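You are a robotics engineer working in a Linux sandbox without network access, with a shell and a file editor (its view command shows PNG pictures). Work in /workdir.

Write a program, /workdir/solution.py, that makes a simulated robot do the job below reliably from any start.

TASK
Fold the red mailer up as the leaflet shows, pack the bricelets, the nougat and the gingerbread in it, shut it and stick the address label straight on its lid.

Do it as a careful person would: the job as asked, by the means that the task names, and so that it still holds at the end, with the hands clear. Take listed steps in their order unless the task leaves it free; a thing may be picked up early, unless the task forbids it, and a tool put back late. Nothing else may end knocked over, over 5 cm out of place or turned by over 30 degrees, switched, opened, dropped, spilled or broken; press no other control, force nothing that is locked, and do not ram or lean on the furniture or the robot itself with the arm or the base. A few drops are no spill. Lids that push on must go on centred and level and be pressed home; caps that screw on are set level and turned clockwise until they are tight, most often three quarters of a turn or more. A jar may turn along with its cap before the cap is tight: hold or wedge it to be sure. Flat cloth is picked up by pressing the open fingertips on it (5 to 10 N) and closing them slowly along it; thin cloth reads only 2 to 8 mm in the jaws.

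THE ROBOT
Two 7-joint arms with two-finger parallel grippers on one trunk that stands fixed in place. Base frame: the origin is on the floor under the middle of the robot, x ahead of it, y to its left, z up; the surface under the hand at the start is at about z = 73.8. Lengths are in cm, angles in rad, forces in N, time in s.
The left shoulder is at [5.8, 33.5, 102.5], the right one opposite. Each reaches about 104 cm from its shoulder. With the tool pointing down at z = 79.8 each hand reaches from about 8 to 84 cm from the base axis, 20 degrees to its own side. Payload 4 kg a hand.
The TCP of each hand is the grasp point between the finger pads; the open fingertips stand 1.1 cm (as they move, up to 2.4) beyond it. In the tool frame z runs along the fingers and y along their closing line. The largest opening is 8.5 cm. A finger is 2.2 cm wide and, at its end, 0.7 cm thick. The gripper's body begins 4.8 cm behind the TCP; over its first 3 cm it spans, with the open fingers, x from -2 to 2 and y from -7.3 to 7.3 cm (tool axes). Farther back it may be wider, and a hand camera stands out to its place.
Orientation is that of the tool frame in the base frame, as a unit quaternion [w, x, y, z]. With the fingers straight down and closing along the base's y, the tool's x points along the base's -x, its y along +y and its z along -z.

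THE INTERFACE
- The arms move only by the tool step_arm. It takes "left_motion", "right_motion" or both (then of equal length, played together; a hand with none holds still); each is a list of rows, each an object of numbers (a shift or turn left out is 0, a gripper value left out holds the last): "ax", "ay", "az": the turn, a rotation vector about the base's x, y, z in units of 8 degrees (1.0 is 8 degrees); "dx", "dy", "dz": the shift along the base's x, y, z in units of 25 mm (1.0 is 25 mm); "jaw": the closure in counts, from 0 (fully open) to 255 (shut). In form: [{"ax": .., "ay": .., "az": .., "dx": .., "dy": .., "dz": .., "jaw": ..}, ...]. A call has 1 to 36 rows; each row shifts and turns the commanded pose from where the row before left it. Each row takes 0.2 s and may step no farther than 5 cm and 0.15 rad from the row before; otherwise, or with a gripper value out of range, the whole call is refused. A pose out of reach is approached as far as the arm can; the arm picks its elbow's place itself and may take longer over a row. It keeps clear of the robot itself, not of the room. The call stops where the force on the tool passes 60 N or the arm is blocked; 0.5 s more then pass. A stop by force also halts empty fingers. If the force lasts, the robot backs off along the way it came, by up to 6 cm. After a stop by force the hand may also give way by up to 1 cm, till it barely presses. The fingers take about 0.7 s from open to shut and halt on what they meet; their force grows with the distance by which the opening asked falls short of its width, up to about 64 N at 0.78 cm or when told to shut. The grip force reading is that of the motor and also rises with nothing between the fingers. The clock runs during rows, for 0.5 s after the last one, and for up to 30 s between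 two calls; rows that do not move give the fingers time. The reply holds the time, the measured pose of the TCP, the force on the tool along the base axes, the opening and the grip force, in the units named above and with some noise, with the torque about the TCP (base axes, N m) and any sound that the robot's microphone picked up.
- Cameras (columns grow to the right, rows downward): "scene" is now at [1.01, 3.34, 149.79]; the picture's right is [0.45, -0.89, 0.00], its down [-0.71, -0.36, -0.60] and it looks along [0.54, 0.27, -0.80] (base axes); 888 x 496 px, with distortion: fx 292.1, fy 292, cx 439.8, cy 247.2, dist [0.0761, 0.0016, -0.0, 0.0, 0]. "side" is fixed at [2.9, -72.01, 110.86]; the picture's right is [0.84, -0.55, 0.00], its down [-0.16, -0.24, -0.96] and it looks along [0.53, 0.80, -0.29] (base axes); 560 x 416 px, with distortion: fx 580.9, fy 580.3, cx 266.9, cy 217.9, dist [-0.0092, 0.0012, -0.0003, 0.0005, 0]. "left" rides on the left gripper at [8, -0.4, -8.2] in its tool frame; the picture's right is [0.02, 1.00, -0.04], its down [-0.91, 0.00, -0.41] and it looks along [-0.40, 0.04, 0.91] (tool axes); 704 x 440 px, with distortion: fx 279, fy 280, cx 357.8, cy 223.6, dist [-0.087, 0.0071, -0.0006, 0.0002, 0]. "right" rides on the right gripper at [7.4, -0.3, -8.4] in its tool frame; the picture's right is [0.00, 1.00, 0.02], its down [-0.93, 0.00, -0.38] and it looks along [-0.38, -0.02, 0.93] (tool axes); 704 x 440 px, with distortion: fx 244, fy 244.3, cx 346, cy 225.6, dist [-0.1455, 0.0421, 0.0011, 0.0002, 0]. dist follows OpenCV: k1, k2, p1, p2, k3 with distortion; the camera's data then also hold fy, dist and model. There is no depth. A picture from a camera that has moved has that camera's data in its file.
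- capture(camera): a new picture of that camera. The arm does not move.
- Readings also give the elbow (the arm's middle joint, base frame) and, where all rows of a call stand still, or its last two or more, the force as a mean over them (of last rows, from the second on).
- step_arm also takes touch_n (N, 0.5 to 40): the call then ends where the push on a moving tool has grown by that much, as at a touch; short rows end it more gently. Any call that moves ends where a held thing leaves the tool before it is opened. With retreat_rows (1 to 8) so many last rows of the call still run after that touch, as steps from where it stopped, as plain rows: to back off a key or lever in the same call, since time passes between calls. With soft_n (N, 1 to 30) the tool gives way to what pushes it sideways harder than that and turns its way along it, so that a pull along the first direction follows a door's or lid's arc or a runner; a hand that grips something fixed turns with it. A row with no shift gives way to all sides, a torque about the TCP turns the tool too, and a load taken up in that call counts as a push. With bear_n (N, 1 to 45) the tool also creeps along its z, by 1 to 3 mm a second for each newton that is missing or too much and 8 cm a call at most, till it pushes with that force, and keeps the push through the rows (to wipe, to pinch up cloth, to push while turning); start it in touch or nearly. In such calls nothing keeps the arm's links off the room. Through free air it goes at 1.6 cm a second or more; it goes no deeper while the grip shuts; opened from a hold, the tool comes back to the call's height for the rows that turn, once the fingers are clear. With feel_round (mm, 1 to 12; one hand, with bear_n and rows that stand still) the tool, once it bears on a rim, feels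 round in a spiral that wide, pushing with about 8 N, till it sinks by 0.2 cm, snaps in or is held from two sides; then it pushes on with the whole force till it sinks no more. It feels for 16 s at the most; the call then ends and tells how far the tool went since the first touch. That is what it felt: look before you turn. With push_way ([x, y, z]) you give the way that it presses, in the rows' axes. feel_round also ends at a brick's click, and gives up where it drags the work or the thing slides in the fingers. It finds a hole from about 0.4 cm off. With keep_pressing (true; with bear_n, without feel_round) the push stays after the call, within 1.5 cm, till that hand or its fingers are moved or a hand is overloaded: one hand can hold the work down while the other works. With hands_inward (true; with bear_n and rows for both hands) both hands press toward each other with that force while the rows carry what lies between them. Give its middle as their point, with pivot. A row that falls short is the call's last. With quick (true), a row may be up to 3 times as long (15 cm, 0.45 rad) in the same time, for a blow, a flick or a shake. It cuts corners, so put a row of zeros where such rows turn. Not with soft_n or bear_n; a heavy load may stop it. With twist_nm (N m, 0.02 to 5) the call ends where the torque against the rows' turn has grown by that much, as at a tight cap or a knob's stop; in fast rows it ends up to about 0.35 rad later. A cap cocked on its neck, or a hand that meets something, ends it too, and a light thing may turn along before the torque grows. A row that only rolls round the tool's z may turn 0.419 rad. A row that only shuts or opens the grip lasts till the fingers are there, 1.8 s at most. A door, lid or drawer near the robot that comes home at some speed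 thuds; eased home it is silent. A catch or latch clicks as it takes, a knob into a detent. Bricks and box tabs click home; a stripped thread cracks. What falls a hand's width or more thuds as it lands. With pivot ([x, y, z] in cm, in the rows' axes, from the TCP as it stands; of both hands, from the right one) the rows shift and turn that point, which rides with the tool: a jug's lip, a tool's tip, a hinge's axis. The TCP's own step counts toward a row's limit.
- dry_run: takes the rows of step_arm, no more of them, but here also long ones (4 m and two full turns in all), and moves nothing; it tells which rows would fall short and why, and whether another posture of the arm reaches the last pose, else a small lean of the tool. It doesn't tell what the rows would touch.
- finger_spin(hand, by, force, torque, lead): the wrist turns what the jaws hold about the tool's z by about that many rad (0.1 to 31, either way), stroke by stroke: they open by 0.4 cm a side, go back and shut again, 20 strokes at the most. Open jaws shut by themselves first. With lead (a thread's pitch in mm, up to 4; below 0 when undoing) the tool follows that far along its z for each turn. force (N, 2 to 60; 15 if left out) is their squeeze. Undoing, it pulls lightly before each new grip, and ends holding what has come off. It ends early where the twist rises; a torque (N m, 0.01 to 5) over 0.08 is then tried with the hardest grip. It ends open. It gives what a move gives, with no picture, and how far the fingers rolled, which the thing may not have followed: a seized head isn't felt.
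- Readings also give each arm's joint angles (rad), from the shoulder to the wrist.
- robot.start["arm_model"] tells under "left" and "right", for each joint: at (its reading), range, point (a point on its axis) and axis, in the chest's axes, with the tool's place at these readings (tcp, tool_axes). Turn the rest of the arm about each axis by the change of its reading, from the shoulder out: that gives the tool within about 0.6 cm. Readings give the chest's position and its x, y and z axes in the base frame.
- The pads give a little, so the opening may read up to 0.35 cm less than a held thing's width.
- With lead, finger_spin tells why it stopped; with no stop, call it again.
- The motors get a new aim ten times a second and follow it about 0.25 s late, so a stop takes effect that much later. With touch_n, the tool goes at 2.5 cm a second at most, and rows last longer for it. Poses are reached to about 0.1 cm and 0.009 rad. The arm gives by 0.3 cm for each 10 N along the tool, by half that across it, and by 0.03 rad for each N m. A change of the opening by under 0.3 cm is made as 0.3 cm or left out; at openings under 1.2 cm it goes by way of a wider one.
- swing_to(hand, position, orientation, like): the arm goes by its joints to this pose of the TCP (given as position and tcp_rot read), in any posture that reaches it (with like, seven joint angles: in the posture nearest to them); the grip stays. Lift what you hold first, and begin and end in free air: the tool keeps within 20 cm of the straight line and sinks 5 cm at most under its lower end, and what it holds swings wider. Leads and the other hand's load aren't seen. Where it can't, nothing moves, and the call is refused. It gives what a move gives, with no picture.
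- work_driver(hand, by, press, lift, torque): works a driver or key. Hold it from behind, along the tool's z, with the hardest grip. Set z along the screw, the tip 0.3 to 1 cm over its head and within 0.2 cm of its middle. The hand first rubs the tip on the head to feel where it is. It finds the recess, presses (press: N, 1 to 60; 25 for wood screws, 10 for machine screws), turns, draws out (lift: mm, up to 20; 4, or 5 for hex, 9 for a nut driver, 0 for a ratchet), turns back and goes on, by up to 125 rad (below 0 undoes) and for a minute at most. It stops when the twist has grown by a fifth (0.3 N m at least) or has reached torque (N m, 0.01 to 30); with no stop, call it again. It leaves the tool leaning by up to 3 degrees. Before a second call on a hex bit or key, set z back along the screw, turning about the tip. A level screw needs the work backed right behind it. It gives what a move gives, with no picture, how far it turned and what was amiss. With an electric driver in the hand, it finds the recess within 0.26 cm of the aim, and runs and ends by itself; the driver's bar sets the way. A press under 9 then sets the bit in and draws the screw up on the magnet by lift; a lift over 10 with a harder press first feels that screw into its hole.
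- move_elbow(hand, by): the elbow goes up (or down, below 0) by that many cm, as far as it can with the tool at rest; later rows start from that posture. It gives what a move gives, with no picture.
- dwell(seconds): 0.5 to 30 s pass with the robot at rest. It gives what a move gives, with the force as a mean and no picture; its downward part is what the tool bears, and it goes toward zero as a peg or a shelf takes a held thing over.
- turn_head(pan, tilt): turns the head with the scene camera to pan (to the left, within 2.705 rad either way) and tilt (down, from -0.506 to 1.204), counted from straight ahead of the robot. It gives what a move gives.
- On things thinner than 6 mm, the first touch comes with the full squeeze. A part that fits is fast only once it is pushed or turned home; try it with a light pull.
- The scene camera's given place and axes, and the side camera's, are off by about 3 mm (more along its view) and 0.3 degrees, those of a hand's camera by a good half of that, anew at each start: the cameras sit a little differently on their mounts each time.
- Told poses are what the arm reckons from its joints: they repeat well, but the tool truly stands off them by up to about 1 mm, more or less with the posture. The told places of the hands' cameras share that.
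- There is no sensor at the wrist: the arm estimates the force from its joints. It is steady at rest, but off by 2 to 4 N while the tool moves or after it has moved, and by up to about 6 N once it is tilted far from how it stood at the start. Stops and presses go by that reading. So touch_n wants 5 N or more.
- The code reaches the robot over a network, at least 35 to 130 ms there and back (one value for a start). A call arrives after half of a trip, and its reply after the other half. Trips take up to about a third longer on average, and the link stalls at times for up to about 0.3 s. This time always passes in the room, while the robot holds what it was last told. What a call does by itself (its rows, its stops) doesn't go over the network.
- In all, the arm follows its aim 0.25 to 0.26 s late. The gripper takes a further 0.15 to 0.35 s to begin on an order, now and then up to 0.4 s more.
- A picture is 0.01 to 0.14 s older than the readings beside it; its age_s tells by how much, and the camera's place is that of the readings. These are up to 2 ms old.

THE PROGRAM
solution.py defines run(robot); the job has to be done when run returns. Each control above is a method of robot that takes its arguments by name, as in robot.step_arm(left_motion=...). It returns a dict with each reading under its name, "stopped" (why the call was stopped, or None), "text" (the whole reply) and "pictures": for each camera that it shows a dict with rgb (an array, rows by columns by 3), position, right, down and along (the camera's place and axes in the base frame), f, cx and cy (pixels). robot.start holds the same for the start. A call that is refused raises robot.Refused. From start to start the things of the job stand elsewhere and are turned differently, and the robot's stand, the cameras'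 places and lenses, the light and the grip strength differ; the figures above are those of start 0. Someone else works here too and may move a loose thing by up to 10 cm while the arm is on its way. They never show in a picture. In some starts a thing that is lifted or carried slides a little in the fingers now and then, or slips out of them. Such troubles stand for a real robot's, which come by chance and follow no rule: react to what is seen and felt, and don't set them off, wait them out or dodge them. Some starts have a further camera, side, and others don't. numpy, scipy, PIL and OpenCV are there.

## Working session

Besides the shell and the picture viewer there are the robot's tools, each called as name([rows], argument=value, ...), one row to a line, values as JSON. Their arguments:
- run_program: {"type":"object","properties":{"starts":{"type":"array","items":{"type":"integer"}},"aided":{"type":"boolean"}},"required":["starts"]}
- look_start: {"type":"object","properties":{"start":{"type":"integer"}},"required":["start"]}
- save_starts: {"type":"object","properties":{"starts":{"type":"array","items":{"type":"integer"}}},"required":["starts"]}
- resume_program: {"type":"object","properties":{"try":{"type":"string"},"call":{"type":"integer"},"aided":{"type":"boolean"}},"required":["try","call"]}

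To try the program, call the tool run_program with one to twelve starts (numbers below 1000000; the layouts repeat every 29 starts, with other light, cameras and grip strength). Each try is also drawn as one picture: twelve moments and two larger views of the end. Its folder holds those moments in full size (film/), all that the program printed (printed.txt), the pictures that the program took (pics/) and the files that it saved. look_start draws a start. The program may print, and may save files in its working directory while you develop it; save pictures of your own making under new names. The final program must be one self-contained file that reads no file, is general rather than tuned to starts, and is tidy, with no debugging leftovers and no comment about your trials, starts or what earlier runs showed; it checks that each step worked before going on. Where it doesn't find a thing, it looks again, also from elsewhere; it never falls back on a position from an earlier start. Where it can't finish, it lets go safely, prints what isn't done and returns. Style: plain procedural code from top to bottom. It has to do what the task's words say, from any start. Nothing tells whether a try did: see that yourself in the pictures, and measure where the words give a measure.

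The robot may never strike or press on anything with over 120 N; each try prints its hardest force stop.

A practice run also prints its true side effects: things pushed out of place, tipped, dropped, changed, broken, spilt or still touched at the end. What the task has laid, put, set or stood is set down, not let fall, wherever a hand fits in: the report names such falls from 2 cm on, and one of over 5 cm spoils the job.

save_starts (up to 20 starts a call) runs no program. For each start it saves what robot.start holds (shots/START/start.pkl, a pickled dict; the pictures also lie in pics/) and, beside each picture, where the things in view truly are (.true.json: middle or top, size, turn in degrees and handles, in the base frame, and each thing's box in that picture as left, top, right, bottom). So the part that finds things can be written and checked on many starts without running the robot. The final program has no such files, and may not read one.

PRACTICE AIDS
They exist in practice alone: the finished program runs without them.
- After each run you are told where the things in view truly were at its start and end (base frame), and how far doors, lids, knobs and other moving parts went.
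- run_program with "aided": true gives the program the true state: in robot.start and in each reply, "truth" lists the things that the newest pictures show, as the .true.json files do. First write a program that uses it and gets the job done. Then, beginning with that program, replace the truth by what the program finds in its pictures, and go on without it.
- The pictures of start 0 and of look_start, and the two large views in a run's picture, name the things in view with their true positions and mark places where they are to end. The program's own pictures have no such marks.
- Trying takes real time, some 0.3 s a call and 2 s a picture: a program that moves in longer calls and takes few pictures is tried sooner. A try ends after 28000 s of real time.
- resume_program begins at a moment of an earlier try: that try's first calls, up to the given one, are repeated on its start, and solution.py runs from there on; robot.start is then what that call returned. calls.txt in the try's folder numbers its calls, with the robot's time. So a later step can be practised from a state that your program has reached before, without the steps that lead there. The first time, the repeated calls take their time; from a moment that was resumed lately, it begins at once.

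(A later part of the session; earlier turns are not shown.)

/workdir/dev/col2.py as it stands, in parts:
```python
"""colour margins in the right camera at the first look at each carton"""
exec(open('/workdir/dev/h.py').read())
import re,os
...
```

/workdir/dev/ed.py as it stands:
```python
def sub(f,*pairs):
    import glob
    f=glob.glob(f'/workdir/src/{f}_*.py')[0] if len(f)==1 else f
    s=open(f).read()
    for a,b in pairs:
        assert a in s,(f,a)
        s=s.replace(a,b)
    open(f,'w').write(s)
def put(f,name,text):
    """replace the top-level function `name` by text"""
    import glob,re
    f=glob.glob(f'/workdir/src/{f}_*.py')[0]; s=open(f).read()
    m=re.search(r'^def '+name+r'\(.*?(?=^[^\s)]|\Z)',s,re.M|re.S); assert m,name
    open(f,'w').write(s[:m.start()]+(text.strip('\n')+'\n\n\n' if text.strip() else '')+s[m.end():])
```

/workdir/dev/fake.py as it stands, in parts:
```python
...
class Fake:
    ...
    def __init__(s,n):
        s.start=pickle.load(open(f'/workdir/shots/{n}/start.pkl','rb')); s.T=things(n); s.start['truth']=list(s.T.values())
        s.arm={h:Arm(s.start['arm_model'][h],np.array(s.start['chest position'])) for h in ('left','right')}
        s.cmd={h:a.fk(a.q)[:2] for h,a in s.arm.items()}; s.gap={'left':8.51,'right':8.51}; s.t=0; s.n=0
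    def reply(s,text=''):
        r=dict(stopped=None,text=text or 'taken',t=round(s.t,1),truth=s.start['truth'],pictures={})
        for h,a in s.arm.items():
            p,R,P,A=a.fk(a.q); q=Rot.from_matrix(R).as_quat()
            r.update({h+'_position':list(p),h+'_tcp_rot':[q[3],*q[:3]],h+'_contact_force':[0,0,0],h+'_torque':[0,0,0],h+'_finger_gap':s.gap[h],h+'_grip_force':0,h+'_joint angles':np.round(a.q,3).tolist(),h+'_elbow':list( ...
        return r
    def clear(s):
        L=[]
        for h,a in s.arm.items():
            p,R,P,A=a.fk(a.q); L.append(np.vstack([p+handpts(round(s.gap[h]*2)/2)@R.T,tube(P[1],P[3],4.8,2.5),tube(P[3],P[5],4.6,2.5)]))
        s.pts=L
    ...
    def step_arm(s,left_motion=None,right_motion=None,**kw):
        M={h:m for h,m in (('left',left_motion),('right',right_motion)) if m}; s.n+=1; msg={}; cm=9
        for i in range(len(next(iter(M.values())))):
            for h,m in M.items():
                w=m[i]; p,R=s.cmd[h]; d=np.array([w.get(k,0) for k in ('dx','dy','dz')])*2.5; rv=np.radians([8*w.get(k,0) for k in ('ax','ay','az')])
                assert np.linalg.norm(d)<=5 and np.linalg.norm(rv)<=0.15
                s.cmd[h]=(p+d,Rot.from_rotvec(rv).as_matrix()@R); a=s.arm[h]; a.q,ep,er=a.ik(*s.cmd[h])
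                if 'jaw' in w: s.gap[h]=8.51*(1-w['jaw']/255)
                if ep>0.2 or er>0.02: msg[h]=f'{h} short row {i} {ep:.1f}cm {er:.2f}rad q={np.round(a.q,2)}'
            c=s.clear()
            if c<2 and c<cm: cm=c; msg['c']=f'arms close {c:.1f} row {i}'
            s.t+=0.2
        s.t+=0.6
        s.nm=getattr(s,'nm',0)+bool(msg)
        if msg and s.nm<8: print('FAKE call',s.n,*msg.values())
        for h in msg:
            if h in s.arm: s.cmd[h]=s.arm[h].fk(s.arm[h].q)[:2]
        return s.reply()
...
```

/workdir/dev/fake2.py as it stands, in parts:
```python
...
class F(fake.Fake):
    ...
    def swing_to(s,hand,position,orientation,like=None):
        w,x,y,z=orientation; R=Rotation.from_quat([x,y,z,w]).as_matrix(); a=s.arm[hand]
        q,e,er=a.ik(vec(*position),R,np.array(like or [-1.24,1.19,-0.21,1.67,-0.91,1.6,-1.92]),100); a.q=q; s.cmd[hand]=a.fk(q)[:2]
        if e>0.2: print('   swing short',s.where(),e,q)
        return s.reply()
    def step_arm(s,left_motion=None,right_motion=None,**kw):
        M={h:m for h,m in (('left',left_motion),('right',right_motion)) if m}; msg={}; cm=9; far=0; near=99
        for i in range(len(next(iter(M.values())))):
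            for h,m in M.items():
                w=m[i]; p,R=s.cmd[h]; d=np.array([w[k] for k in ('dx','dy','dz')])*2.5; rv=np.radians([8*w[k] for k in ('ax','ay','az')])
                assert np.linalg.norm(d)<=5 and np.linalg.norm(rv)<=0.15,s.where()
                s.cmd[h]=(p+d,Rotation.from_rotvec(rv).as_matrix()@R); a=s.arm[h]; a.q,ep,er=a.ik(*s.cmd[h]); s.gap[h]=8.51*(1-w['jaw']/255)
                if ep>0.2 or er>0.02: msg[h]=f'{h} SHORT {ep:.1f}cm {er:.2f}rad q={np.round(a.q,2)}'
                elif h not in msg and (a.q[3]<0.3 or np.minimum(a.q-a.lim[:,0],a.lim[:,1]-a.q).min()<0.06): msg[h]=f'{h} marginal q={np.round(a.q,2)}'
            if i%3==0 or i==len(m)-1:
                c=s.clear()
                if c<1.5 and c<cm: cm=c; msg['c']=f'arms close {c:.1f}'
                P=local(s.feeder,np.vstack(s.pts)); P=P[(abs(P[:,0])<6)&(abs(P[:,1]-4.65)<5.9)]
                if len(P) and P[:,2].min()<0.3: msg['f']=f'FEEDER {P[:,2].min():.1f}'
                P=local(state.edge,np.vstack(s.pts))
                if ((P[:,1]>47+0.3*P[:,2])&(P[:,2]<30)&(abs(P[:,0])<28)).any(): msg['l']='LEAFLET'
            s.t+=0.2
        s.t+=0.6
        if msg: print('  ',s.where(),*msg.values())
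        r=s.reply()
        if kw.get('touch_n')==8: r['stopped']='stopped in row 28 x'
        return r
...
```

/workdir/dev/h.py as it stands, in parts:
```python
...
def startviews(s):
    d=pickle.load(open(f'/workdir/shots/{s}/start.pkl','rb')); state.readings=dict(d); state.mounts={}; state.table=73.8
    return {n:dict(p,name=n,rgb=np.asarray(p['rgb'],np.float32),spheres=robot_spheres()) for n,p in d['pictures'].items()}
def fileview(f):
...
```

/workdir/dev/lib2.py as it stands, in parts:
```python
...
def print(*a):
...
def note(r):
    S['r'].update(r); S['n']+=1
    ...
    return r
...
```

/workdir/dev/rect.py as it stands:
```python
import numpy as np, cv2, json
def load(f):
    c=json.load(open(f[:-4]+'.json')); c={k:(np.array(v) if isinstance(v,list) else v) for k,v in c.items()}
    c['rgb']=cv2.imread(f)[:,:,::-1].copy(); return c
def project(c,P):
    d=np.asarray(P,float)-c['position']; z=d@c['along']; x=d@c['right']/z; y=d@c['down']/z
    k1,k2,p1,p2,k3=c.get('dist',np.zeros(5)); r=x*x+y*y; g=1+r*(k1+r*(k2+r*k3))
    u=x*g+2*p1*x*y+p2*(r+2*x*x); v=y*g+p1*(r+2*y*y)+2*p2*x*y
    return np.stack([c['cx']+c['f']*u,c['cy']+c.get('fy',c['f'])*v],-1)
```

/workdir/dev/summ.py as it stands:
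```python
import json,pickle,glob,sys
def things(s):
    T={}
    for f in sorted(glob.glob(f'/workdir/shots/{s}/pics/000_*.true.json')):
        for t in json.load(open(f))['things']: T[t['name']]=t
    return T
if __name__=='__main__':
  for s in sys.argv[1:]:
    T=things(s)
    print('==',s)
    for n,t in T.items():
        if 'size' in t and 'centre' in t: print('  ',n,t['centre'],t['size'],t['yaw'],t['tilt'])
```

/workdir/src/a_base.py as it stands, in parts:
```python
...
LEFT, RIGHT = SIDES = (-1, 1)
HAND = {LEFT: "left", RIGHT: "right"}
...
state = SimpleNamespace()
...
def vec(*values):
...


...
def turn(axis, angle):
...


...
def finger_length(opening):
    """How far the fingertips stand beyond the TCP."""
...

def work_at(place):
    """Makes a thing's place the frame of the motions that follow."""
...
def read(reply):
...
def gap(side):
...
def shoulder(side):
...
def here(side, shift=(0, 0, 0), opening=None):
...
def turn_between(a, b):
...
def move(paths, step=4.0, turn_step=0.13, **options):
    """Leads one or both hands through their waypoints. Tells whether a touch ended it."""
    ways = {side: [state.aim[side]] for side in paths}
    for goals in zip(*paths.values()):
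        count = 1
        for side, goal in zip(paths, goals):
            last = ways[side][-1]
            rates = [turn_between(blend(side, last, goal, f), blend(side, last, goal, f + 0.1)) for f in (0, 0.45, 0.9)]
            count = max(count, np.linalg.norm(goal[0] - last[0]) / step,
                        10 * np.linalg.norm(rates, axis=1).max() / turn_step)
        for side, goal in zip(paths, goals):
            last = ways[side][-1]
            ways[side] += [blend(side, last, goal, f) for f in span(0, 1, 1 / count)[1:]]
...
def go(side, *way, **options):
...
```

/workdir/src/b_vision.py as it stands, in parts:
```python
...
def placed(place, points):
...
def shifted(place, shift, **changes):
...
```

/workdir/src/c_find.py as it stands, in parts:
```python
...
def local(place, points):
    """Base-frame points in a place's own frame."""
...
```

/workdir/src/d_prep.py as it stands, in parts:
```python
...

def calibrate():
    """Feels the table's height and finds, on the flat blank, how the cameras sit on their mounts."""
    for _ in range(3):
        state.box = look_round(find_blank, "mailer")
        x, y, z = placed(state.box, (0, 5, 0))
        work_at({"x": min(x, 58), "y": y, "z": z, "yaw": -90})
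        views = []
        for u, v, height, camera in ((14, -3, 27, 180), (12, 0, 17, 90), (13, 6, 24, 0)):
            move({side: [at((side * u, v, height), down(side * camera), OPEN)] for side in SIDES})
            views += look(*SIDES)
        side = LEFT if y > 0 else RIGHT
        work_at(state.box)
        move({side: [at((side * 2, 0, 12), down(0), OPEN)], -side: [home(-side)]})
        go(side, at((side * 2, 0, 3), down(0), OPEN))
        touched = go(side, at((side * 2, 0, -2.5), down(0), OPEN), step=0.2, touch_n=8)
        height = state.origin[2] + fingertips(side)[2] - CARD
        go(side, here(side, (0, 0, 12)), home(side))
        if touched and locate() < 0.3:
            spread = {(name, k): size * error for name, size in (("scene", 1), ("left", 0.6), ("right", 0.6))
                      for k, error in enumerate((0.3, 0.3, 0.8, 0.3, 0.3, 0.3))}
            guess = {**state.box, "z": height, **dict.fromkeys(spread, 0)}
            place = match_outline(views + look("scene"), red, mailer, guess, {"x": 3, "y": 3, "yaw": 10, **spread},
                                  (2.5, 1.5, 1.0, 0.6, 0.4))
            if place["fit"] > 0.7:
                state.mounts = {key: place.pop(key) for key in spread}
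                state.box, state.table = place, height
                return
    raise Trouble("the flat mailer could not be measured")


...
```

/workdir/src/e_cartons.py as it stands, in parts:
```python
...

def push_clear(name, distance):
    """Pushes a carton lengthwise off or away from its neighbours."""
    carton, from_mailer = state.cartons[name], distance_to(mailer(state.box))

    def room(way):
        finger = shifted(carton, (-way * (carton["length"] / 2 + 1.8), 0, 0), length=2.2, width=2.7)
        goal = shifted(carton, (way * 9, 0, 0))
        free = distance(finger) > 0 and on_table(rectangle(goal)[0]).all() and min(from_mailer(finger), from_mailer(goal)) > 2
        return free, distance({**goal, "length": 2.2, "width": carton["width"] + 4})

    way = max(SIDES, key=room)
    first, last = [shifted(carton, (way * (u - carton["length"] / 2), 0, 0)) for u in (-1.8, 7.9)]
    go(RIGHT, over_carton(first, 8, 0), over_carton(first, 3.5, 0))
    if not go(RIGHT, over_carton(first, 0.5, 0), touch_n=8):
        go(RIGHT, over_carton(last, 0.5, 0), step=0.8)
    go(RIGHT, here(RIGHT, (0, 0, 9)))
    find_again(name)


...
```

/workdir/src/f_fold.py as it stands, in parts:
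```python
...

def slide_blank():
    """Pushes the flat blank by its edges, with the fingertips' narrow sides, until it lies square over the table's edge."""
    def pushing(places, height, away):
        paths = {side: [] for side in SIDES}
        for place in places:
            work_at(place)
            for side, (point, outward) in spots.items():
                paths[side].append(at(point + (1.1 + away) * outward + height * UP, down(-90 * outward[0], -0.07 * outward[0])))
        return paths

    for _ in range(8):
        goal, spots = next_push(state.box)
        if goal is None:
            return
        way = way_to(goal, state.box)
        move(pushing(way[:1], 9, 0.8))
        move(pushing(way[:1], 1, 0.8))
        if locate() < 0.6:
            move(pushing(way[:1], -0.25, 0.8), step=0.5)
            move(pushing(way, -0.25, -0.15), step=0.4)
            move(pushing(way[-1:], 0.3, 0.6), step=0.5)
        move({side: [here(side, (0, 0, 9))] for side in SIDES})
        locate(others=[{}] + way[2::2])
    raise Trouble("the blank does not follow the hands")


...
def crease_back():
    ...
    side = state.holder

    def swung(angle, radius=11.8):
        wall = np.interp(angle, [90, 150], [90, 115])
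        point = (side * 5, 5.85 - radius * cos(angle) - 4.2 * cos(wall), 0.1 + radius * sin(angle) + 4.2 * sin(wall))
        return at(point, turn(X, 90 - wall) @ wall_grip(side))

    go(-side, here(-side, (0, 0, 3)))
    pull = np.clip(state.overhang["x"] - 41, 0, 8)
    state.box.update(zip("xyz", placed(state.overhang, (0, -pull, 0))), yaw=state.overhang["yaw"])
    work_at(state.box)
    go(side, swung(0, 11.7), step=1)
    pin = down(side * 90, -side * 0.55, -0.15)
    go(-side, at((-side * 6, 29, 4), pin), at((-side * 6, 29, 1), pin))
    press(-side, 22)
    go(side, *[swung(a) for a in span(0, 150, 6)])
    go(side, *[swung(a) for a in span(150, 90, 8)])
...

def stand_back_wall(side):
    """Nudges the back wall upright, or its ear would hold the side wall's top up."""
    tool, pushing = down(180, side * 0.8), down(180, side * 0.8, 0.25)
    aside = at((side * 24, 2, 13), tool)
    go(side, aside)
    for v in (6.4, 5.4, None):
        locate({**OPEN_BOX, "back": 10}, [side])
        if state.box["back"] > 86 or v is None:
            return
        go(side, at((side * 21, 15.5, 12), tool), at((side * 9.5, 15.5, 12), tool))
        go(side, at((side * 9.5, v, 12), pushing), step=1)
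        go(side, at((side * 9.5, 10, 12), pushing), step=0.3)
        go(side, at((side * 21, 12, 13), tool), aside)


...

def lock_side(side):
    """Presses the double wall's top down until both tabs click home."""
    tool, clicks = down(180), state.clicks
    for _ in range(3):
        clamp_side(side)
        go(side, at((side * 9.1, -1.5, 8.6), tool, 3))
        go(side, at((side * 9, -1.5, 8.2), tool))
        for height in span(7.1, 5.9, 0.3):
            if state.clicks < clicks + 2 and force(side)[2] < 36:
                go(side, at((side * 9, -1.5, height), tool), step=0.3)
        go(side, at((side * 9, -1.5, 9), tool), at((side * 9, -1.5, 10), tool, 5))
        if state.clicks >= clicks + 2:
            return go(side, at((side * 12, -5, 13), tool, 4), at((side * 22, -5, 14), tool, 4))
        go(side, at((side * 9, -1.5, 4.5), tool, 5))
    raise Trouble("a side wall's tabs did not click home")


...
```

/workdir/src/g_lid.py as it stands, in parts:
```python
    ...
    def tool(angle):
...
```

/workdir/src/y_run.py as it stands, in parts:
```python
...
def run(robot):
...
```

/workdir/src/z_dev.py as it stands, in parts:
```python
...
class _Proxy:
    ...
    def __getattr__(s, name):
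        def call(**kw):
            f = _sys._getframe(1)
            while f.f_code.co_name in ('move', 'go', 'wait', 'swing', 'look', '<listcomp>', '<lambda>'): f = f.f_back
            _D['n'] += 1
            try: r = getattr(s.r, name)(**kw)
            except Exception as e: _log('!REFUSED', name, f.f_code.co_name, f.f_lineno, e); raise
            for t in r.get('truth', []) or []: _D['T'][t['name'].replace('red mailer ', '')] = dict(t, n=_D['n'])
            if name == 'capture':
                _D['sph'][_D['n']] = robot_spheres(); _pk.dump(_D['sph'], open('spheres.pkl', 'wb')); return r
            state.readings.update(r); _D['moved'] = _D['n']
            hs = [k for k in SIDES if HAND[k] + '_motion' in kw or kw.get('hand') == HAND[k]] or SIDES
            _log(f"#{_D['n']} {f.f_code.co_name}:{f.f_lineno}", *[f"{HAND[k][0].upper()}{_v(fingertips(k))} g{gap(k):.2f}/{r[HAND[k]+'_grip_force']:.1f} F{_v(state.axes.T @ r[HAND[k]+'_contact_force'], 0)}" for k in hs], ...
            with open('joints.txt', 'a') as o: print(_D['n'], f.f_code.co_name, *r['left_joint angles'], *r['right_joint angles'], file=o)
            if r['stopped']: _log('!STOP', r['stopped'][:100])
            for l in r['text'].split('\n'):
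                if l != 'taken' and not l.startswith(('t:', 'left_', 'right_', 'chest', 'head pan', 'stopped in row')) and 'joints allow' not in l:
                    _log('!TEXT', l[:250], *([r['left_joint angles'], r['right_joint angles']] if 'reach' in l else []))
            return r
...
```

```bash
cd /workdir && cat > dev/sim.py <<'E'
"""kinematics-only run of the whole program with stubbed seeing. exec it, then simulate(world) -> robot with .trace, .notes"""
exec(open('/workdir/dev/h.py').read())
import fake, io, contextlib, copy
WORLDS=pickle.load(open('/workdir/dev/worlds.pkl','rb'))
_S=pickle.load(open('/workdir/shots/0/start.pkl','rb')); _S.pop('pictures')
class Arm(fake.Arm):
    W=np.ones(7)
    def fk(s,q):
        R=np.eye(3); t=np.zeros(3); P=np.empty((7,3)); A=np.empty((7,3)); d=q-s.at
        for i in range(7):
            P[i]=R@s.pt[i]+t; A[i]=R@s.ax[i]; R=R@cv2.Rodrigues(s.ax[i]*d[i])[0]; t=P[i]-R@s.pt[i]
        return R@s.tcp+t,R@s.R0,P,A
    def ik(s,p,R,q=None,n=30):
        q=(s.q if q is None else q).copy()
        for it in range(n):
            p0,R0,P,A=s.fk(q); e=np.concatenate([(p-p0)/30,cv2.Rodrigues(R@R0.T)[0][:,0]])
            if e@e<1e-6: break
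            D=p0-P; J=np.vstack([(A[:,[1,2,0]]*D[:,[2,0,1]]-A[:,[2,0,1]]*D[:,[1,2,0]]).T/30,A.T]); free=s.W.copy()
            for k in range(3):
                Jf=J*free; dq=Jf.T@np.linalg.solve(Jf@J.T+1e-3*np.eye(6),e)
                bad=((q<=s.lim[:,0]+1e-6)&(dq<0))|((q>=s.lim[:,1]-1e-6)&(dq>0))
                if not bad.any(): break
                free[bad]=0
            q=np.clip(q+dq*min(1,0.3/max(1e-9,abs(dq).max())),s.lim[:,0],s.lim[:,1])
        return q,np.linalg.norm(e[:3])*30,np.linalg.norm(e[3:])
def caller(depth=2):
    f=sys._getframe(depth)
    while f.f_code.co_name in ('move','go','wait','swing','<listcomp>'): f=f.f_back
    return f
class Sim:
    class Refused(Exception): pass
    collide=False
    def __init__(s,w):
        s.w=w; s.start=dict(_S); s.arm={h:Arm(_S['arm_model'][h],np.array(_S['chest position'])) for h in ('left','right')}
        s.cmd={h:a.fk(a.q)[:2] for h,a in s.arm.items()}; s.gap={'left':8.51,'right':8.51}; s.trace=[]; s.notes=[]; s.rows=[]
    def reply(s,text='taken',stop=None):
        r=dict(stopped=stop,text=text,t=0)
        for h,a in s.arm.items():
            p,R,P,A=a.fk(a.q); q=Rotation.from_matrix(R).as_quat()
            r.update({h+'_position':list(p),h+'_tcp_rot':[q[3],*q[:3]],h+'_contact_force':[0,0,0],h+'_finger_gap':max(s.gap[h],0.19),h+'_grip_force':11,h+'_joint angles':a.q.tolist(),h+'_elbow':list(P[3])})
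        s.trace.append((caller(3).f_code.co_name,s.arm['left'].q.copy(),s.arm['right'].q.copy()))
        return r
    def swing_to(s,hand,position,orientation,like=None):
        w,x,y,z=orientation; R=Rotation.from_quat([x,y,z,w]).as_matrix(); a=s.arm[hand]
        q,e,er=a.ik(vec(*position),R,np.array(like or [-1.24,1.19,-0.21,1.67,-0.91,1.6,-1.92]),100); a.q=q; s.cmd[hand]=a.fk(q)[:2]
        if e>0.2: s.notes.append((caller().f_code.co_name,hand,'swing short',q))
        return s.reply()
    def move_elbow(s,hand,by):
        a=s.arm[hand]; p,R,P,A=a.fk(a.q); goal=P[3,2]+by
        for _ in range(200):
            p0,R0,P,A=a.fk(a.q)
            if (goal-P[3,2])*np.sign(by)<=0: break
            n=np.linalg.svd(np.vstack([np.cross(A,p0-P).T/30,A.T]))[2][-1]; dz=np.cross(A[:3],P[3]-P[:3])[:,2]@n[:3]
            if abs(dz)<0.5 and by>0: break
            a.q=a.ik(p,R,np.clip(a.q+0.03*n*np.sign(dz*by),*a.lim.T))[0]
        return s.reply()
    def step_arm(s,left_motion=None,right_motion=None,**kw):
        M={h:m for h,m in (('left',left_motion),('right',right_motion)) if m}; f=caller(); where=f'{f.f_code.co_name}:{f.f_lineno}'; n=len(next(iter(M.values())))
        for i in range(n):
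            short=None
            for h,m in M.items():
                w=m[i]; p,R=s.cmd[h]; d=np.array([w[k] for k in ('dx','dy','dz')])*2.5; rv=np.radians([8*w[k] for k in ('ax','ay','az')])
                assert np.linalg.norm(d)<=5 and np.linalg.norm(rv)<=0.15,where
                s.cmd[h]=(p+d,cv2.Rodrigues(rv)[0]@R); a=s.arm[h]; a.q,ep,er=a.ik(*s.cmd[h]); s.gap[h]=8.51*(1-w['jaw']/255)
                s.rows.append((where,h,a.q.copy(),s.cmd[h],s.gap[h]))
                if ep>0.3 or er>0.03: short=h; s.notes.append((where,h,f'SHORT {ep:.1f} {er:.2f}',a.q.copy()))
            if s.collide and (i%2==0 or i==n-1): s.check(where)
            if short:
                for h in M: s.cmd[h]=s.arm[h].fk(s.arm[h].q)[:2]
                return s.reply(f'row {i+1} was out of reach: short by {ep:.1f} cm')
        if kw.get('touch_n')==8 and f.f_code.co_name=='calibrate': return s.reply(stop='stopped in row 28 x')
        return s.reply('click' if f.f_code.co_name=='lock_side' and 'height' in f.f_locals and f.f_locals['height']<6.9 else 'taken')
    def check(s,where):
        c=fake.Fake.clear(s); A=np.vstack(s.pts); note=lambda t,v:s.notes.append((where,'',t,round(float(v),1)))
        if c<1.0: note('arms close',c)
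        P=local(s.w['label'],A); P=P[(abs(P[:,0])<6)&(abs(P[:,1]-4.65)<5.9)]
        if len(P) and P[:,2].min()<0.3 and 'peel' not in where: note('FEEDER',P[:,2].min())
        P=local(s.w['edge'],A)
        if ((P[:,1]>47+0.3*P[:,2])&(P[:,2]<30)&(abs(P[:,0])<28)).any(): note('LEAFLET',0)
    def dwell(s,seconds): return s.reply()
    def turn_head(s,pan,tilt): return s.reply()
_aside,_cal=set_aside,calibrate
def look(*c): return [None]*len(c)
def look_round(find,what): w=R.w; return dict({'mailer':{**w['box']},"table's edge":w['edge'],'label':w['label'],**w['cartons']}[what],fit=1)
def measure_label(v,g,*a): return dict(g,fit=1)
def spot_carton(n,v): return dict(R.w['cartons'][n],fit=1)
def measure_carton(n,v,g): return dict(g,fit=1)
def match_outline(v,c,sh,g,*a): return dict(g,fit=1)
def inside(*a): return True
def press(side,n): go(side,here(side,(0,0,-0.5)))
def calibrate(): _cal(); state.box=dict(R.w['box']); state.table=R.w['table']
def locate(creases=None,hands=(),others=({},),**k):
    f=sys._getframe(1); state.box={**state.box,**others[0]}
    for k in creases or {}: state.box.setdefault(k,0)
    if f.f_code.co_name=='slide_blank' and len(others)>1: state.box.update(f.f_locals['goal'])
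    if f.f_code.co_name=='stand_back_wall': state.box['back']=80 if f.f_locals['v']==6.4 else 88
    work_at(state.box); return 0
def set_aside(n,spot): R.notes.append(('aside',n,'','')); _aside(n,spot); R.w['cartons'][n]=state.cartons[n]=spot
def push_clear(n,d): R.notes.append(('push_clear',n,'','')); R.w['cartons'][n]=state.cartons[n]=shifted(state.cartons[n],(9,0,0))
def simulate(w,collide=False):
    global R
    R=Sim(copy.deepcopy(w)); R.collide=collide; o=io.StringIO()
    with contextlib.redirect_stdout(o): run(R)
    R.out=o.getvalue().strip(); return R
def fuzz(seed):
    """a seen layout with the robot standing elsewhere and the feeder from another one"""
    g=np.random.default_rng(seed); a,b=[copy.deepcopy(WORLDS[k]) for k in g.choice(list(WORLDS),2)]
    e=dict(a['edge'],x=g.uniform(25,46),y=g.uniform(-14,11),yaw=g.uniform(-97.5,-82.5),z=g.uniform(72.9,75))
    mv=lambda p,o:{**p,**dict(zip('xyz',placed(e,local(o,placed(p,(0,0,0)))))),'yaw':p['yaw']-o['yaw']+e['yaw']}
    return dict(edge=e,table=e['z'],box=mv(a['box'],a['edge']),label=mv(b['label'],b['edge']),cartons={n:mv(c,a['edge']) for n,c in a['cartons'].items()})
E
cat > /tmp/a.py <<'E'
exec(open('/workdir/dev/sim.py').read())
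import itertools
k=int(sys.argv[1]); t=time.time(); r=simulate(WORLDS[k%29]); print(r.out,time.time()-t,r.notes)
real=[(l.split()[1],np.array(l.split()[2:],float)) for l in open(glob.glob(f'/workdir/runs/05[89]_start{k}/joints.txt')[-1])]
def groups(T): return [(n,list(g)[-1][1]) for n,g in itertools.groupby(T,key=lambda x:x[0])]
A=groups([(n,np.r_[a,b]) for n,a,b in r.trace]); B=groups(real)
import difflib
for tag,i1,i2,j1,j2 in difflib.SequenceMatcher(None,[a[0] for a in A],[b[0] for b in B],autojunk=False).get_opcodes():
    if tag=='equal':
        for a,b in zip(A[i1:i2],B[j1:j2]): print(a[0],'%.2f %.2f'%(abs(a[1]-b[1])[:7].max(),abs(a[1]-b[1])[7:].max()),end='; ')
E
python3 /tmp/a.py 17; echo; python3 /tmp/a.py 18;  grep -h "out of reach" runs/059_start1[47]/log.txt | cut -c1-300
```

```text
Stopped: a pose is out of reach. Not done: set the back wall upright, build the first side, build the second side, pack the bricelets, pack the nougat, pack the gingerbread, fold the wings, fold the tuck, shut the lid, take the label, stick the label on. 0.42578649520874023 [('set_back:138', 'left', 'SHORT 1.0 0.06', array([-3.05, -0.53, -2.97,  1.81, -0.75,  1.01,  3.05]))]
survey 0.38 0.54; swing_home 0.02 0.01; calibrate 0.09 0.01; slide_blank 0.08 0.02; press_floor 0.08 0.03; press 0.08 0.03; hook_front 0.23 0.03; pinch_front 0.17 0.03; crease_back 0.17 0.02; press 0.17 0.02; crease_back 0.13 0.02; set_back 0.13 0.02; press 0.13 0.02; leave_front 0.14 0.02; set_back 0.06 0.02; let_go 0.39 0.04; 
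The mailer is folded, packed, shut and labelled. 1.7151718139648438 [('aside', 'gingerbread', '', '')]
survey 0.27 0.37; swing_home 0.02 0.05; calibrate 0.10 0.04; pick 0.10 0.02; gauge 0.10 0.03; squeeze 0.10 0.03; pick 0.10 0.02; set_aside 0.10 0.01; find_again 0.10 0.04; slide_blank 0.09 0.01; press_floor 0.10 0.01; press 0.11 0.01; hook_front 0.11 0.12; pinch_front 0.10 0.14; crease_back 0.09 0.12; press 0.09 0.12; crease_back 0.05 0.09; set_back 0.04 0.08; press 0.05 0.08; leave_front 0.05 0.09; set_back 0.05 0.04; press 0.05 0.04; hook_front 0.05 0.04; pinch_front 0.05 0.04; set_back 0.05 0.04; fold_ears 0.02 0.04; stand_back_wall 0.02 0.04; raise_flap 0.02 0.18; roll_in 0.02 0.18; clamp_side 0.03 0.18; lock_side 0.03 0.18; leave_front 0.03 0.17; second_side 0.03 0.11; pinch_front 0.02 0.11; fold_ears 0.02 0.24; stand_back_wall 0.02 0.23; raise_flap 0.02 0.23; roll_in 0.02 0.23; clamp_side 0.02 0.24; lock_side 0.02 0.26; leave_front 0.01 0.26; second_side 0.01 0.30; swing_home 0.01 0.01; pick 0.01 0.07; gauge 0.01 0.08; squeeze 0.01 0.08; pick 0.01 0.07; pack 0.01 0.04; lay_in 0.01 0.05; pack 0.01 0.04; pick 0.01 0.05; gauge 0.01 0.05; squeeze 0.01 0.05; pick 0.01 0.05; pack 0.01 0.03; lay_in 0.01 0.04; pack 0.01 0.04; pick 0.01 0.03; gauge 0.01 0.03; squeeze 0.01 0.03; pick 0.01 0.03; pack 0.01 0.03; lay_in 0.01 0.02; pack 0.01 0.02; fold_wings 0.01 0.03; swing_home 0.01 0.01; fold_wing 0.03 0.02; fold_wings 0.02 0.02; fold_wing 0.02 0.03; fold_tuck 0.02 0.11; swing_home 0.02 0.03; fold_tuck 0.03 0.03; tuck_in 0.03 0.02; shut_lid 0.04 0.03; go_home 0.02 0.03; swing_home 0.02 0.02; peel_label 0.47 0.02; take_label 1.20 0.01; lay_label 1.27 4.72; let_go 1.42 4.74; !TEXT left hand out of reach, approached as far as the arm can: row 26 (row 26: joint 4 at its end (1 is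 at the shoulder); short by 0.8 cm and 0.035 rad) [0.415, 1.428, -0.908, 0.03, 0.342, 1.885, 1.035] [-0.536, 1.237, -1.019, 1.365, 0.688, 0.724, 1.117]
    raise Trouble("a pose is out of reach")
<run_path>.Trouble: a pose is out of reach
!TEXT left hand out of reach, approached as far as the arm can: row 2 (row 2: joint 4 at its end (1 is at the shoulder); short by 2.0 cm and 0.0 rad) [0.415, 1.408, -0.906, 0.037, 0.335, 1.894, 1.016] [-0.536, 1.237, -1.019, 1.367, 0.688, 0.723, 1.117]
!TEXT left hand out of reach, approached as far as the arm can: row 8 (row 8: joint 1, 7 at its end (1 is at the shoulder); short by 0.9 cm and 0.087 rad) [-3.061, -0.538, -2.957, 1.85, -0.805, 1.0, 3.06] [-0.55, 1.196, -1.22, 1.71, 1.077, 0.986, 2.178]
    raise Trouble("a pose is out of reach")
<run_path>.Trouble: a pose is out of reach
```

```bash
cd /workdir && cat > dev/fz <<'E'
#!/usr/bin/env python3
import os; os.environ['OMP_NUM_THREADS']=os.environ['OPENBLAS_NUM_THREADS']='1'
exec(open('/workdir/dev/sim.py').read())
import multiprocessing as mp, collections
if os.environ.get('PRE'): exec(os.environ['PRE'])
def one(seed):
    r=simulate(fuzz(seed),bool(os.environ.get('C'))); ev={}
    for where,h,q,c,g in r.rows:
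        fn=where.split(':')[0]; lim=r.arm[h].lim; m=np.minimum(q-lim[:,0],lim[:,1]-q)
        if q[1]<0.1 and not any(k[0]=='j2<0.1' for k in ev): ev.setdefault(('j2<0.1',fn,h[0]),0)
        if q[1]>1.75 and not any(k[0]=='elbow low' for k in ev): ev.setdefault(('elbow low',fn,h[0]),0)
        if q[3]<0.3: ev.setdefault(('straight',where,h[0]),0)
        elif m.min()<0.03: ev.setdefault((f'limit j{m.argmin()+1}',where,h[0]),0)
    for where,h,t,v in r.notes:
        if where not in('aside','push_clear'): ev.setdefault((t.split(' ')[0],where,h[:1]),0)
    if not r.out.startswith('The mailer'): ev['FAIL',r.out.split(',')[0].split('Not done: ')[-1],'']=0
    return seed,list(ev),(state.overhang['x'],state.overhang['y']),sum(n[0]=='aside' for n in r.notes)
res=mp.Pool(2).map(one,range(*map(int,sys.argv[1:3]))); T=collections.defaultdict(list)
for s,ev,o,_ in res:
    for k in ev: T[k].append((s,*o))
for k,v in sorted(T.items()):
    a=np.array(v); print(*k,len(v),'x %.0f..%.0f y %.0f..%.0f'%(a[:,1].min(),a[:,1].max(),a[:,2].min(),a[:,2].max()),[int(s) for s in a[:4,0]])
print('asides',np.mean([r[3] for r in res]))
E
chmod +x dev/fz; time dev/fz 0 200
```

```text
FAIL find the things  1 x 46..46 y 2..2 [141]
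FAIL make room  4 x 51..54 y -18..6 [63, 116, 126, 138]
FAIL pack the gingerbread  2 x 49..52 y -12..-12 [53, 82]
FAIL raise the back wall  21 x 42..54 y -21..6 [12, 15, 16, 19]
FAIL raise the front wall  11 x 34..53 y -10..2 [25, 31, 43, 44]
FAIL set the back wall upright  1 x 37..37 y 2..2 [75]
FAIL shut the lid  4 x 34..50 y -18..-15 [41, 106, 113, 149]
FAIL stick the label on.  1 x 49..49 y -1..-1 [188]
FAIL take the label  3 x 34..53 y -12..6 [60, 112, 179]
SHORT calibrate:45 l 1 x 46..46 y 2..2 [141]
SHORT crease_back:110 l 16 x 42..54 y -21..-8 [12, 16, 19, 23]
SHORT crease_back:110 r 3 x 52..54 y 0..6 [76, 84, 170]
SHORT crease_back:111 l 2 x 47..50 y -12..-7 [15, 192]
SHORT hook_front:78 l 1 x 37..37 y -0..-0 [117]
SHORT hook_front:78 r 4 x 34..38 y 0..2 [31, 44, 83, 163]
SHORT lay_label:84 l 1 x 49..49 y -1..-1 [188]
SHORT let_go:9 l 24 x 34..54 y -21..2 [12, 15, 16, 19]
SHORT let_go:9 r 11 x 49..54 y -18..6 [53, 63, 68, 76]
SHORT peel_label:29 l 2 x 51..53 y 6..6 [112, 179]
SHORT pick:74 r 2 x 49..52 y -12..-12 [53, 82]
SHORT set_aside:101 r 4 x 51..54 y -18..6 [63, 116, 126, 138]
SHORT set_back:138 r 1 x 37..37 y 2..2 [75]
SHORT slide_blank:25 r 2 x 51..53 y -2..2 [68, 150]
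SHORT slide_blank:29 r 4 x 34..34 y -10..-7 [25, 43, 72, 156]
SHORT take_label:59 l 1 x 34..34 y -12..-12 [60]
SHORT tuck_in:103 l 4 x 34..50 y -18..-15 [41, 106, 113, 149]
elbow low fold_ears l 6 x 34..46 y -5..5 [17, 56, 92, 111]
elbow low fold_ears r 13 x 34..49 y -16..5 [3, 10, 11, 79]
elbow low peel_label l 1 x 34..34 y -12..-12 [60]
j2<0.1 hook_front l 4 x 35..37 y -4..-0 [114, 117, 130, 189]
j2<0.1 hook_front r 4 x 34..37 y 1..2 [75, 86, 163, 166]
limit j1 let_go:8 r 1 x 37..37 y 2..2 [75]
limit j1 let_go:9 r 1 x 37..37 y 2..2 [75]
limit j1 set_back:138 r 1 x 37..37 y 2..2 [75]
limit j4 gauge:51 r 1 x 35..35 y -6..-6 [123]
limit j4 hook_front:78 l 3 x 37..40 y -1..-0 [17, 117, 182]
limit j4 hook_front:78 r 13 x 34..40 y -4..4 [3, 9, 31, 44]
limit j4 lay_label:83 l 3 x 48..52 y -2..1 [119, 183, 188]
limit j4 lay_label:84 l 4 x 48..52 y -9..1 [119, 171, 183, 188]
limit j4 let_go:8 l 6 x 34..52 y -12..1 [60, 117, 119, 171]
limit j4 let_go:8 r 8 x 34..38 y -10..2 [25, 31, 43, 44]
limit j4 let_go:9 l 3 x 34..49 y -12..-1 [60, 171, 188]
limit j4 let_go:9 r 4 x 34..34 y -10..-7 [25, 43, 72, 156]
limit j4 peel_label:37 l 1 x 34..34 y -12..-12 [60]
limit j4 slide_blank:26 r 1 x 34..34 y -8..-8 [156]
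limit j4 slide_blank:28 r 2 x 34..34 y -9..-8 [72, 156]
limit j4 slide_blank:29 r 7 x 34..35 y -10..-7 [25, 43, 46, 72]
limit j4 slide_blank:30 r 3 x 35..35 y -10..-7 [46, 136, 144]
limit j4 slide_blank:31 r 1 x 35..35 y -7..-7 [144]
limit j4 squeeze:62 r 1 x 35..35 y -6..-6 [123]
limit j4 squeeze:63 r 1 x 35..35 y -6..-6 [123]
limit j4 take_label:59 l 1 x 34..34 y -12..-12 [60]
limit j5 hook_front:78 r 1 x 35..35 y 5..5 [79]
limit j5 hook_front:80 r 1 x 35..35 y 5..5 [79]
limit j5 lay_label:78 l 3 x 49..52 y -9..-1 [171, 183, 188]
limit j5 lay_label:82 l 3 x 49..52 y -9..-1 [171, 183, 188]
limit j5 lay_label:83 l 3 x 49..52 y -9..-1 [171, 183, 188]
limit j5 let_go:9 l 3 x 48..52 y -2..1 [119, 183, 188]
limit j6 let_go:8 l 1 x 51..51 y 6..6 [112]
limit j6 let_go:9 l 1 x 51..51 y 6..6 [112]
limit j6 peel_label:29 l 8 x 37..51 y -2..6 [3, 10, 14, 57]
limit j6 second_side:313 r 1 x 39..39 y -2..-2 [3]
limit j7 fold_ears:169 r 6 x 44..54 y -15..-11 [1, 41, 53, 66]
limit j7 let_go:9 l 1 x 53..53 y 6..6 [179]
limit j7 peel_label:22 l 6 x 34..50 y 5..6 [56, 57, 81, 121]
limit j7 set_back:138 r 1 x 37..37 y 2..2 [75]
limit j7 stand_back_wall:193 r 8 x 37..54 y -18..-11 [1, 41, 53, 66]
straight calibrate:45 l 4 x 46..51 y -16..2 [141, 191, 192, 198]
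straight crease_back:110 l 31 x 39..54 y -21..-2 [0, 8, 12, 15]
straight crease_back:110 r 6 x 50..54 y -2..6 [50, 76, 78, 84]
straight crease_back:111 l 15 x 39..54 y -13..-2 [0, 8, 15, 18]
straight crease_back:111 r 3 x 50..53 y -2..5 [50, 78, 132]
straight find_again:19 r 2 x 52..52 y -16..-15 [34, 95]
straight gauge:51 r 2 x 51..54 y -11..2 [1, 50]
straight let_go:8 l 24 x 34..54 y -21..6 [12, 15, 16, 19]
straight let_go:8 r 11 x 49..54 y -18..6 [53, 63, 68, 76]
straight let_go:9 l 24 x 34..54 y -21..6 [12, 15, 16, 19]
straight let_go:9 r 11 x 49..54 y -18..6 [53, 63, 68, 76]
straight peel_label:29 l 1 x 53..53 y 6..6 [179]
straight pick:74 r 4 x 49..54 y -12..2 [8, 50, 53, 82]
straight pick:86 r 2 x 51..54 y -11..2 [1, 50]
straight set_aside:101 r 9 x 49..54 y -18..6 [1, 34, 53, 63]
straight set_aside:103 r 4 x 49..53 y -16..-2 [34, 53, 95, 150]
straight set_aside:104 r 4 x 49..53 y -16..-2 [34, 53, 95, 150]
straight set_aside:105 r 7 x 49..54 y -16..2 [1, 34, 50, 53]
straight set_back:138 l 4 x 37..54 y -18..-6 [1, 8, 41, 113]
straight set_back:139 l 4 x 37..54 y -18..-6 [1, 8, 41, 113]
straight slide_blank:25 r 3 x 48..53 y -2..6 [68, 88, 150]
straight slide_blank:26 r 1 x 48..48 y 6..6 [88]
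straight tuck_in:103 l 18 x 34..54 y -18..-11 [1, 6, 20, 26]
swing peel_label l 2 x 51..53 y 6..6 [112, 179]
asides 1.22
real	2m32.370s
user	5m0.446s
sys	0m0.139s
```

```bash
cd /workdir && python3 - <<'E'
import sys; sys.path.insert(0,'dev')
from ed import *
sub('/workdir/dev/sim.py',("""    g=np.random.default_rng(seed); a,b=""","""    g=np.random.default_rng(seed)
    while True:
        w=_fuzz(g); e=w['edge']; u=lambda p:e['y']-local(e,placed(p,(0,0,0)))[0]
        if 23<u(w['label'])<45 and all(-53<u(c)<-19 for c in w['cartons'].values()): return w
def _fuzz(g):
    a,b="""))
E
cat > /tmp/a.py <<'E'
exec(open('/workdir/dev/sim.py').read())
D=[]
for s in range(12):
    r=simulate(fuzz(s))
    for where,h,q,c,g in r.rows[::3]:
        p,Rm,P,A=r.arm[h].fk(q); D.append((np.linalg.norm(p-31*Rm[:,2]-shoulder(LEFT if h=='left' else RIGHT)),q[3],q[5]))
D=np.array(D)
for lo in list(np.arange(0,0.8,0.1))+list(np.arange(2.2,2.55,0.05)):
    m=(D[:,1]>=lo)&(D[:,1]<lo+0.05)
    if m.any(): print('%.2f'%lo,D[m,0].min().round(1),D[m,0].max().round(1))
print(r.arm['left'].lim, r.arm['left'].pt)
E
python3 /tmp/a.py
```

```text
0.20 73.1 73.1
0.30 72.7 72.7
0.40 71.8 72.1
0.50 70.9 71.5
0.60 69.9 70.5
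0.70 68.5 69.4
2.20 32.7 35.5
2.25 31.2 34.1
2.30 29.5 32.7
2.35 28.0 30.8
2.40 26.6 28.3
2.45 25.3 26.5
2.50 23.9 24.7
[[-3.05  3.05]
 [-2.2   2.2 ]
 [-3.05  3.05]
 [ 0.03  2.53]
 [-3.05  3.05]
 [-2.04  2.04]
 [-3.05  3.05]] [[  6.    32.98  89.64]
 [  5.83  33.49 102.48]
 [ 14.07  36.94 121.54]
 [ 22.26  39.24 140.79]
 [ 39.85  28.77 136.8 ]
 [ 48.91  23.72 134.68]
 [ 48.89  23.71 117.93]]
```

```bash
cd /workdir && cp -r src /tmp/src_059 && python3 - <<'E'
import sys; sys.path.insert(0,'dev')
from ed import *
put('a','leeway','''
def to_wrist(side, waypoint):
    return waypoint[0] - 31 * waypoint[1][:, 2] - shoulder(side)


def leeway(side, waypoint):
    """How far the wrist stays within the arm's reach."""
    return 23.25 - abs(np.linalg.norm(to_wrist(side, waypoint)) - 48.75)


def within_reach(side, waypoint):
    """The waypoint with the tool leaning about its fingertips as little as the arm needs to get there."""
    for _ in range(40):
        if leeway(side, waypoint) > 0:
            break
        (tcp, tool, opening), wrist = waypoint, to_wrist(side, waypoint)
        leaning = turn(np.cross(tool[:, 2], wrist), 0.5 if np.linalg.norm(wrist) > 50 else -0.5) @ tool
        waypoint = tcp + (tool - leaning)[:, 2] * finger_length(opening), leaning, opening
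    return waypoint
''')
sub('a',("""    for goals in zip(*paths.values()):
""","""    for goals in zip(*[[within_reach(side, goal) for goal in path] for side, path in paths.items()]):
"""))
sub('f',('state.overhang["x"] - 41, 0, 8','state.overhang["x"] - 37, 0, 8'))
sub('dev/fz',("if q[1]>1.75 and","if q[1]>1.8 and"),("if q[3]<0.3:","if q[3]<0.2:"),
("    if not r.out.st","""    for where,h,a in r.leans:
        if a>3: ev.setdefault(('lean>8' if a>8 else 'lean>3',where,h[:1]),0)
    ev={k:0 for k in ev if 'let_go' not in k[1] and not (k[0]=='lean>3' and ('lean>8',*k[1:]) in ev)}
    if not r.out.st"""))
sub('dev/sim.py',("s.rows=[]","s.rows=[]; s.leans=[]"),("def look(*c)","""_wr=within_reach
def within_reach(side,w):
    r=_wr(side,w)
    if r is not w: f=caller(); R.leans.append((f'{f.f_code.co_name}:{f.f_lineno}',HAND[side],np.degrees(np.linalg.norm(turn_between(w,r)))))
    return r
def look(*c)"""))
E
time dev/fz 0 200
```

```text
FAIL set the back wall upright  1 x 37..37 y 2..2 [75]
FAIL take the label  5 x 49..53 y -9..6 [64, 171, 179, 183]
SHORT peel_label:29 l 5 x 49..53 y -9..6 [64, 171, 179, 183]
SHORT set_back:138 r 1 x 37..37 y 2..2 [75]
elbow low fold_ears l 9 x 34..46 y -7..2 [22, 25, 53, 57]
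elbow low fold_ears r 5 x 34..39 y -2..1 [10, 83, 192, 193]
j2<0.1 hook_front l 9 x 34..40 y -4..-0 [22, 66, 98, 114]
j2<0.1 hook_front r 3 x 37..37 y 1..2 [75, 86, 166]
lean>3 crease_back:110 l 12 x 50..54 y -13..-2 [15, 55, 58, 59]
lean>3 crease_back:110 r 2 x 52..54 y 0..5 [76, 84]
lean>3 crease_back:111 l 12 x 50..54 y -13..-2 [15, 55, 58, 59]
lean>3 crease_back:111 r 2 x 52..54 y 0..5 [76, 84]
lean>3 gauge:51 r 7 x 35..54 y -7..5 [22, 50, 60, 64]
lean>3 hook_front:78 l 3 x 37..40 y -1..-0 [17, 116, 117]
lean>3 hook_front:78 r 5 x 34..39 y -2..2 [3, 31, 44, 83]
lean>3 hook_front:79 r 2 x 34..38 y 1..2 [44, 163]
lean>3 lay_label:83 l 2 x 48..49 y 0..1 [42, 119]
lean>3 pick:74 r 2 x 52..54 y -12..3 [60, 82]
lean>3 pick:86 r 4 x 51..54 y -7..5 [60, 64, 84, 138]
lean>3 pick:88 r 2 x 51..54 y -6..3 [60, 138]
lean>3 pick:90 r 1 x 51..51 y -6..-6 [138]
lean>3 set_aside:101 r 3 x 51..54 y -7..3 [60, 64, 138]
lean>3 set_aside:103 r 1 x 51..51 y -6..-6 [138]
lean>3 set_back:138 l 1 x 54..54 y -12..-12 [132]
lean>3 set_back:139 l 1 x 54..54 y -12..-12 [132]
lean>3 slide_blank:25 r 3 x 48..54 y -12..6 [68, 88, 132]
lean>3 slide_blank:26 r 2 x 51..53 y -2..2 [68, 150]
lean>3 slide_blank:28 r 2 x 51..53 y -2..2 [68, 150]
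lean>3 slide_blank:29 r 6 x 34..53 y -10..2 [25, 43, 57, 68]
lean>3 slide_blank:30 r 3 x 34..35 y -10..-4 [43, 57, 72]
lean>3 squeeze:62 r 2 x 35..51 y -6..-2 [22, 138]
lean>3 tuck_in:103 l 8 x 39..54 y -16..-11 [1, 12, 82, 132]
lean>8 crease_back:110 l 4 x 53..53 y -11..-10 [12, 19, 118, 136]
lean>8 crease_back:111 l 4 x 53..53 y -11..-10 [12, 19, 118, 136]
lean>8 gauge:51 r 1 x 54..54 y -12..-12 [132]
lean>8 peel_label:29 l 5 x 49..53 y -9..6 [64, 171, 179, 183]
lean>8 pick:86 r 1 x 54..54 y -12..-12 [132]
lean>8 pick:88 r 1 x 54..54 y -12..-12 [132]
lean>8 pick:90 r 1 x 54..54 y -12..-12 [132]
lean>8 set_aside:101 r 1 x 54..54 y -12..-12 [132]
lean>8 set_aside:103 r 1 x 54..54 y -12..-12 [132]
lean>8 slide_blank:25 r 1 x 53..53 y -2..-2 [150]
lean>8 slide_blank:30 r 1 x 34..34 y -7..-7 [25]
lean>8 squeeze:62 r 1 x 54..54 y -12..-12 [132]
limit j1 set_back:138 r 1 x 37..37 y 2..2 [75]
limit j4 hook_front:78 l 1 x 37..37 y -2..-2 [124]
limit j4 hook_front:78 r 1 x 34..34 y 1..1 [163]
limit j4 pinch_front:57 r 1 x 34..34 y 0..0 [83]
limit j4 pinch_front:59 r 1 x 34..34 y 0..0 [83]
limit j5 hook_front:78 r 1 x 45..45 y 5..5 [11]
limit j5 hook_front:80 r 1 x 45..45 y 5..5 [11]
limit j5 lay_label:78 l 3 x 40..49 y -13..1 [42, 119, 164]
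limit j5 lay_label:82 l 3 x 40..49 y -13..1 [42, 119, 164]
limit j5 lay_label:83 l 3 x 40..49 y -13..1 [42, 119, 164]
limit j6 peel_label:29 l 7 x 36..53 y -9..3 [3, 10, 20, 64]
limit j7 fold_ears:169 r 5 x 52..54 y -13..-11 [1, 12, 82, 132]
limit j7 set_back:138 r 1 x 37..37 y 2..2 [75]
limit j7 stand_back_wall:193 r 7 x 39..54 y -16..-11 [1, 12, 82, 132]
straight peel_label:29 l 1 x 53..53 y 6..6 [179]
swing peel_label l 5 x 49..53 y -9..6 [64, 171, 179, 183]
asides 1.19
real	3m8.686s
user	6m13.723s
sys	0m0.228s
```

```bash
cd /workdir && python3 - <<'E'
import pickle,glob
for f in sorted(glob.glob('runs/05[4-9]*/state14.pkl')):
    s=pickle.load(open(f,'rb')); print(f[5:16],round(s['heading']),'label %.0f %.0f %.0f'%(s['label']['x'],s['label']['y'],s['label']['yaw']+90),s['pinch'],s['readings']['left_joint angles'])
E
grep -h REFUSED runs/0[45]*/log.txt | cut -c1-330
```

```text
054_start31 70 label 46 34 -8 0.27 [-0.534, 1.485, -0.899, 2.138, -1.845, 0.773, -1.093]
054_start32 70 label 49 44 10 0.13 [-0.731, 1.433, -0.757, 2.215, -1.684, 0.874, -1.159]
054_start34 70 label 51 39 2 0.13 [-0.668, 1.457, -0.796, 2.166, -1.679, 0.831, -1.199]
054_start35 70 label 67 35 30 0.13 [-0.527, 1.326, -0.698, 2.112, -1.735, 0.984, -1.295]
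054_start36 70 label 61 41 -2 0.2 [-0.747, 1.538, -0.876, 2.159, -1.618, 0.712, -1.199]
054_start39 70 label 56 37 2 0.13 [-0.579, 1.401, -0.763, 2.162, -1.766, 0.911, -1.169]
054_start40 70 label 38 37 21 0.13 [-0.463, 1.37, -0.637, 2.176, -1.855, 1.087, -1.121]
057_start32 70 label 49 44 10 0.13 [-0.719, 1.415, -0.745, 2.204, -1.672, 0.888, -1.194]
058_start58 70 label 47 40 26 0.13 [-0.552, 1.328, -0.599, 2.169, -1.71, 1.075, -1.243]
058_start59 64 label 55 34 -24 0.13 [-0.483, 1.648, -0.998, 2.239, -2.238, 0.866, -0.592]
058_start60 70 label 46 34 -8 0.13 [-0.443, 1.485, -0.892, 2.197, -2.169, 0.965, -0.824]
058_start62 70 label 51 29 8 0.13 [-0.353, 1.384, -0.759, 2.155, -1.977, 1.0, -1.061]
058_start66 82 label 40 30 32 0.2 [-0.269, 1.234, -0.524, 1.909, -1.611, 1.152, -1.597]
058_start69 70 label 38 37 21 0.13 [-0.457, 1.372, -0.616, 2.224, -1.895, 1.131, -1.058]
059_start12 70 label 53 31 -7 0.13 [-0.38, 1.44, -0.798, 2.162, -2.037, 0.988, -0.969]
059_start15 70 label 52 28 -26 0.13 [-0.433, 1.719, -1.108, 2.096, -2.159, 0.63, -0.672]
059_start18 70 label 44 40 -18 0.13 [-0.915, 2.114, -1.496, 2.182, -0.983, -0.194, -1.648]
059_start67 70 label 57 31 -6 0.2 [-0.463, 1.457, -0.81, 2.159, -1.901, 0.904, -1.047]
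!REFUSED swing_to swing_home 231 it found no way there; nothing moved
```

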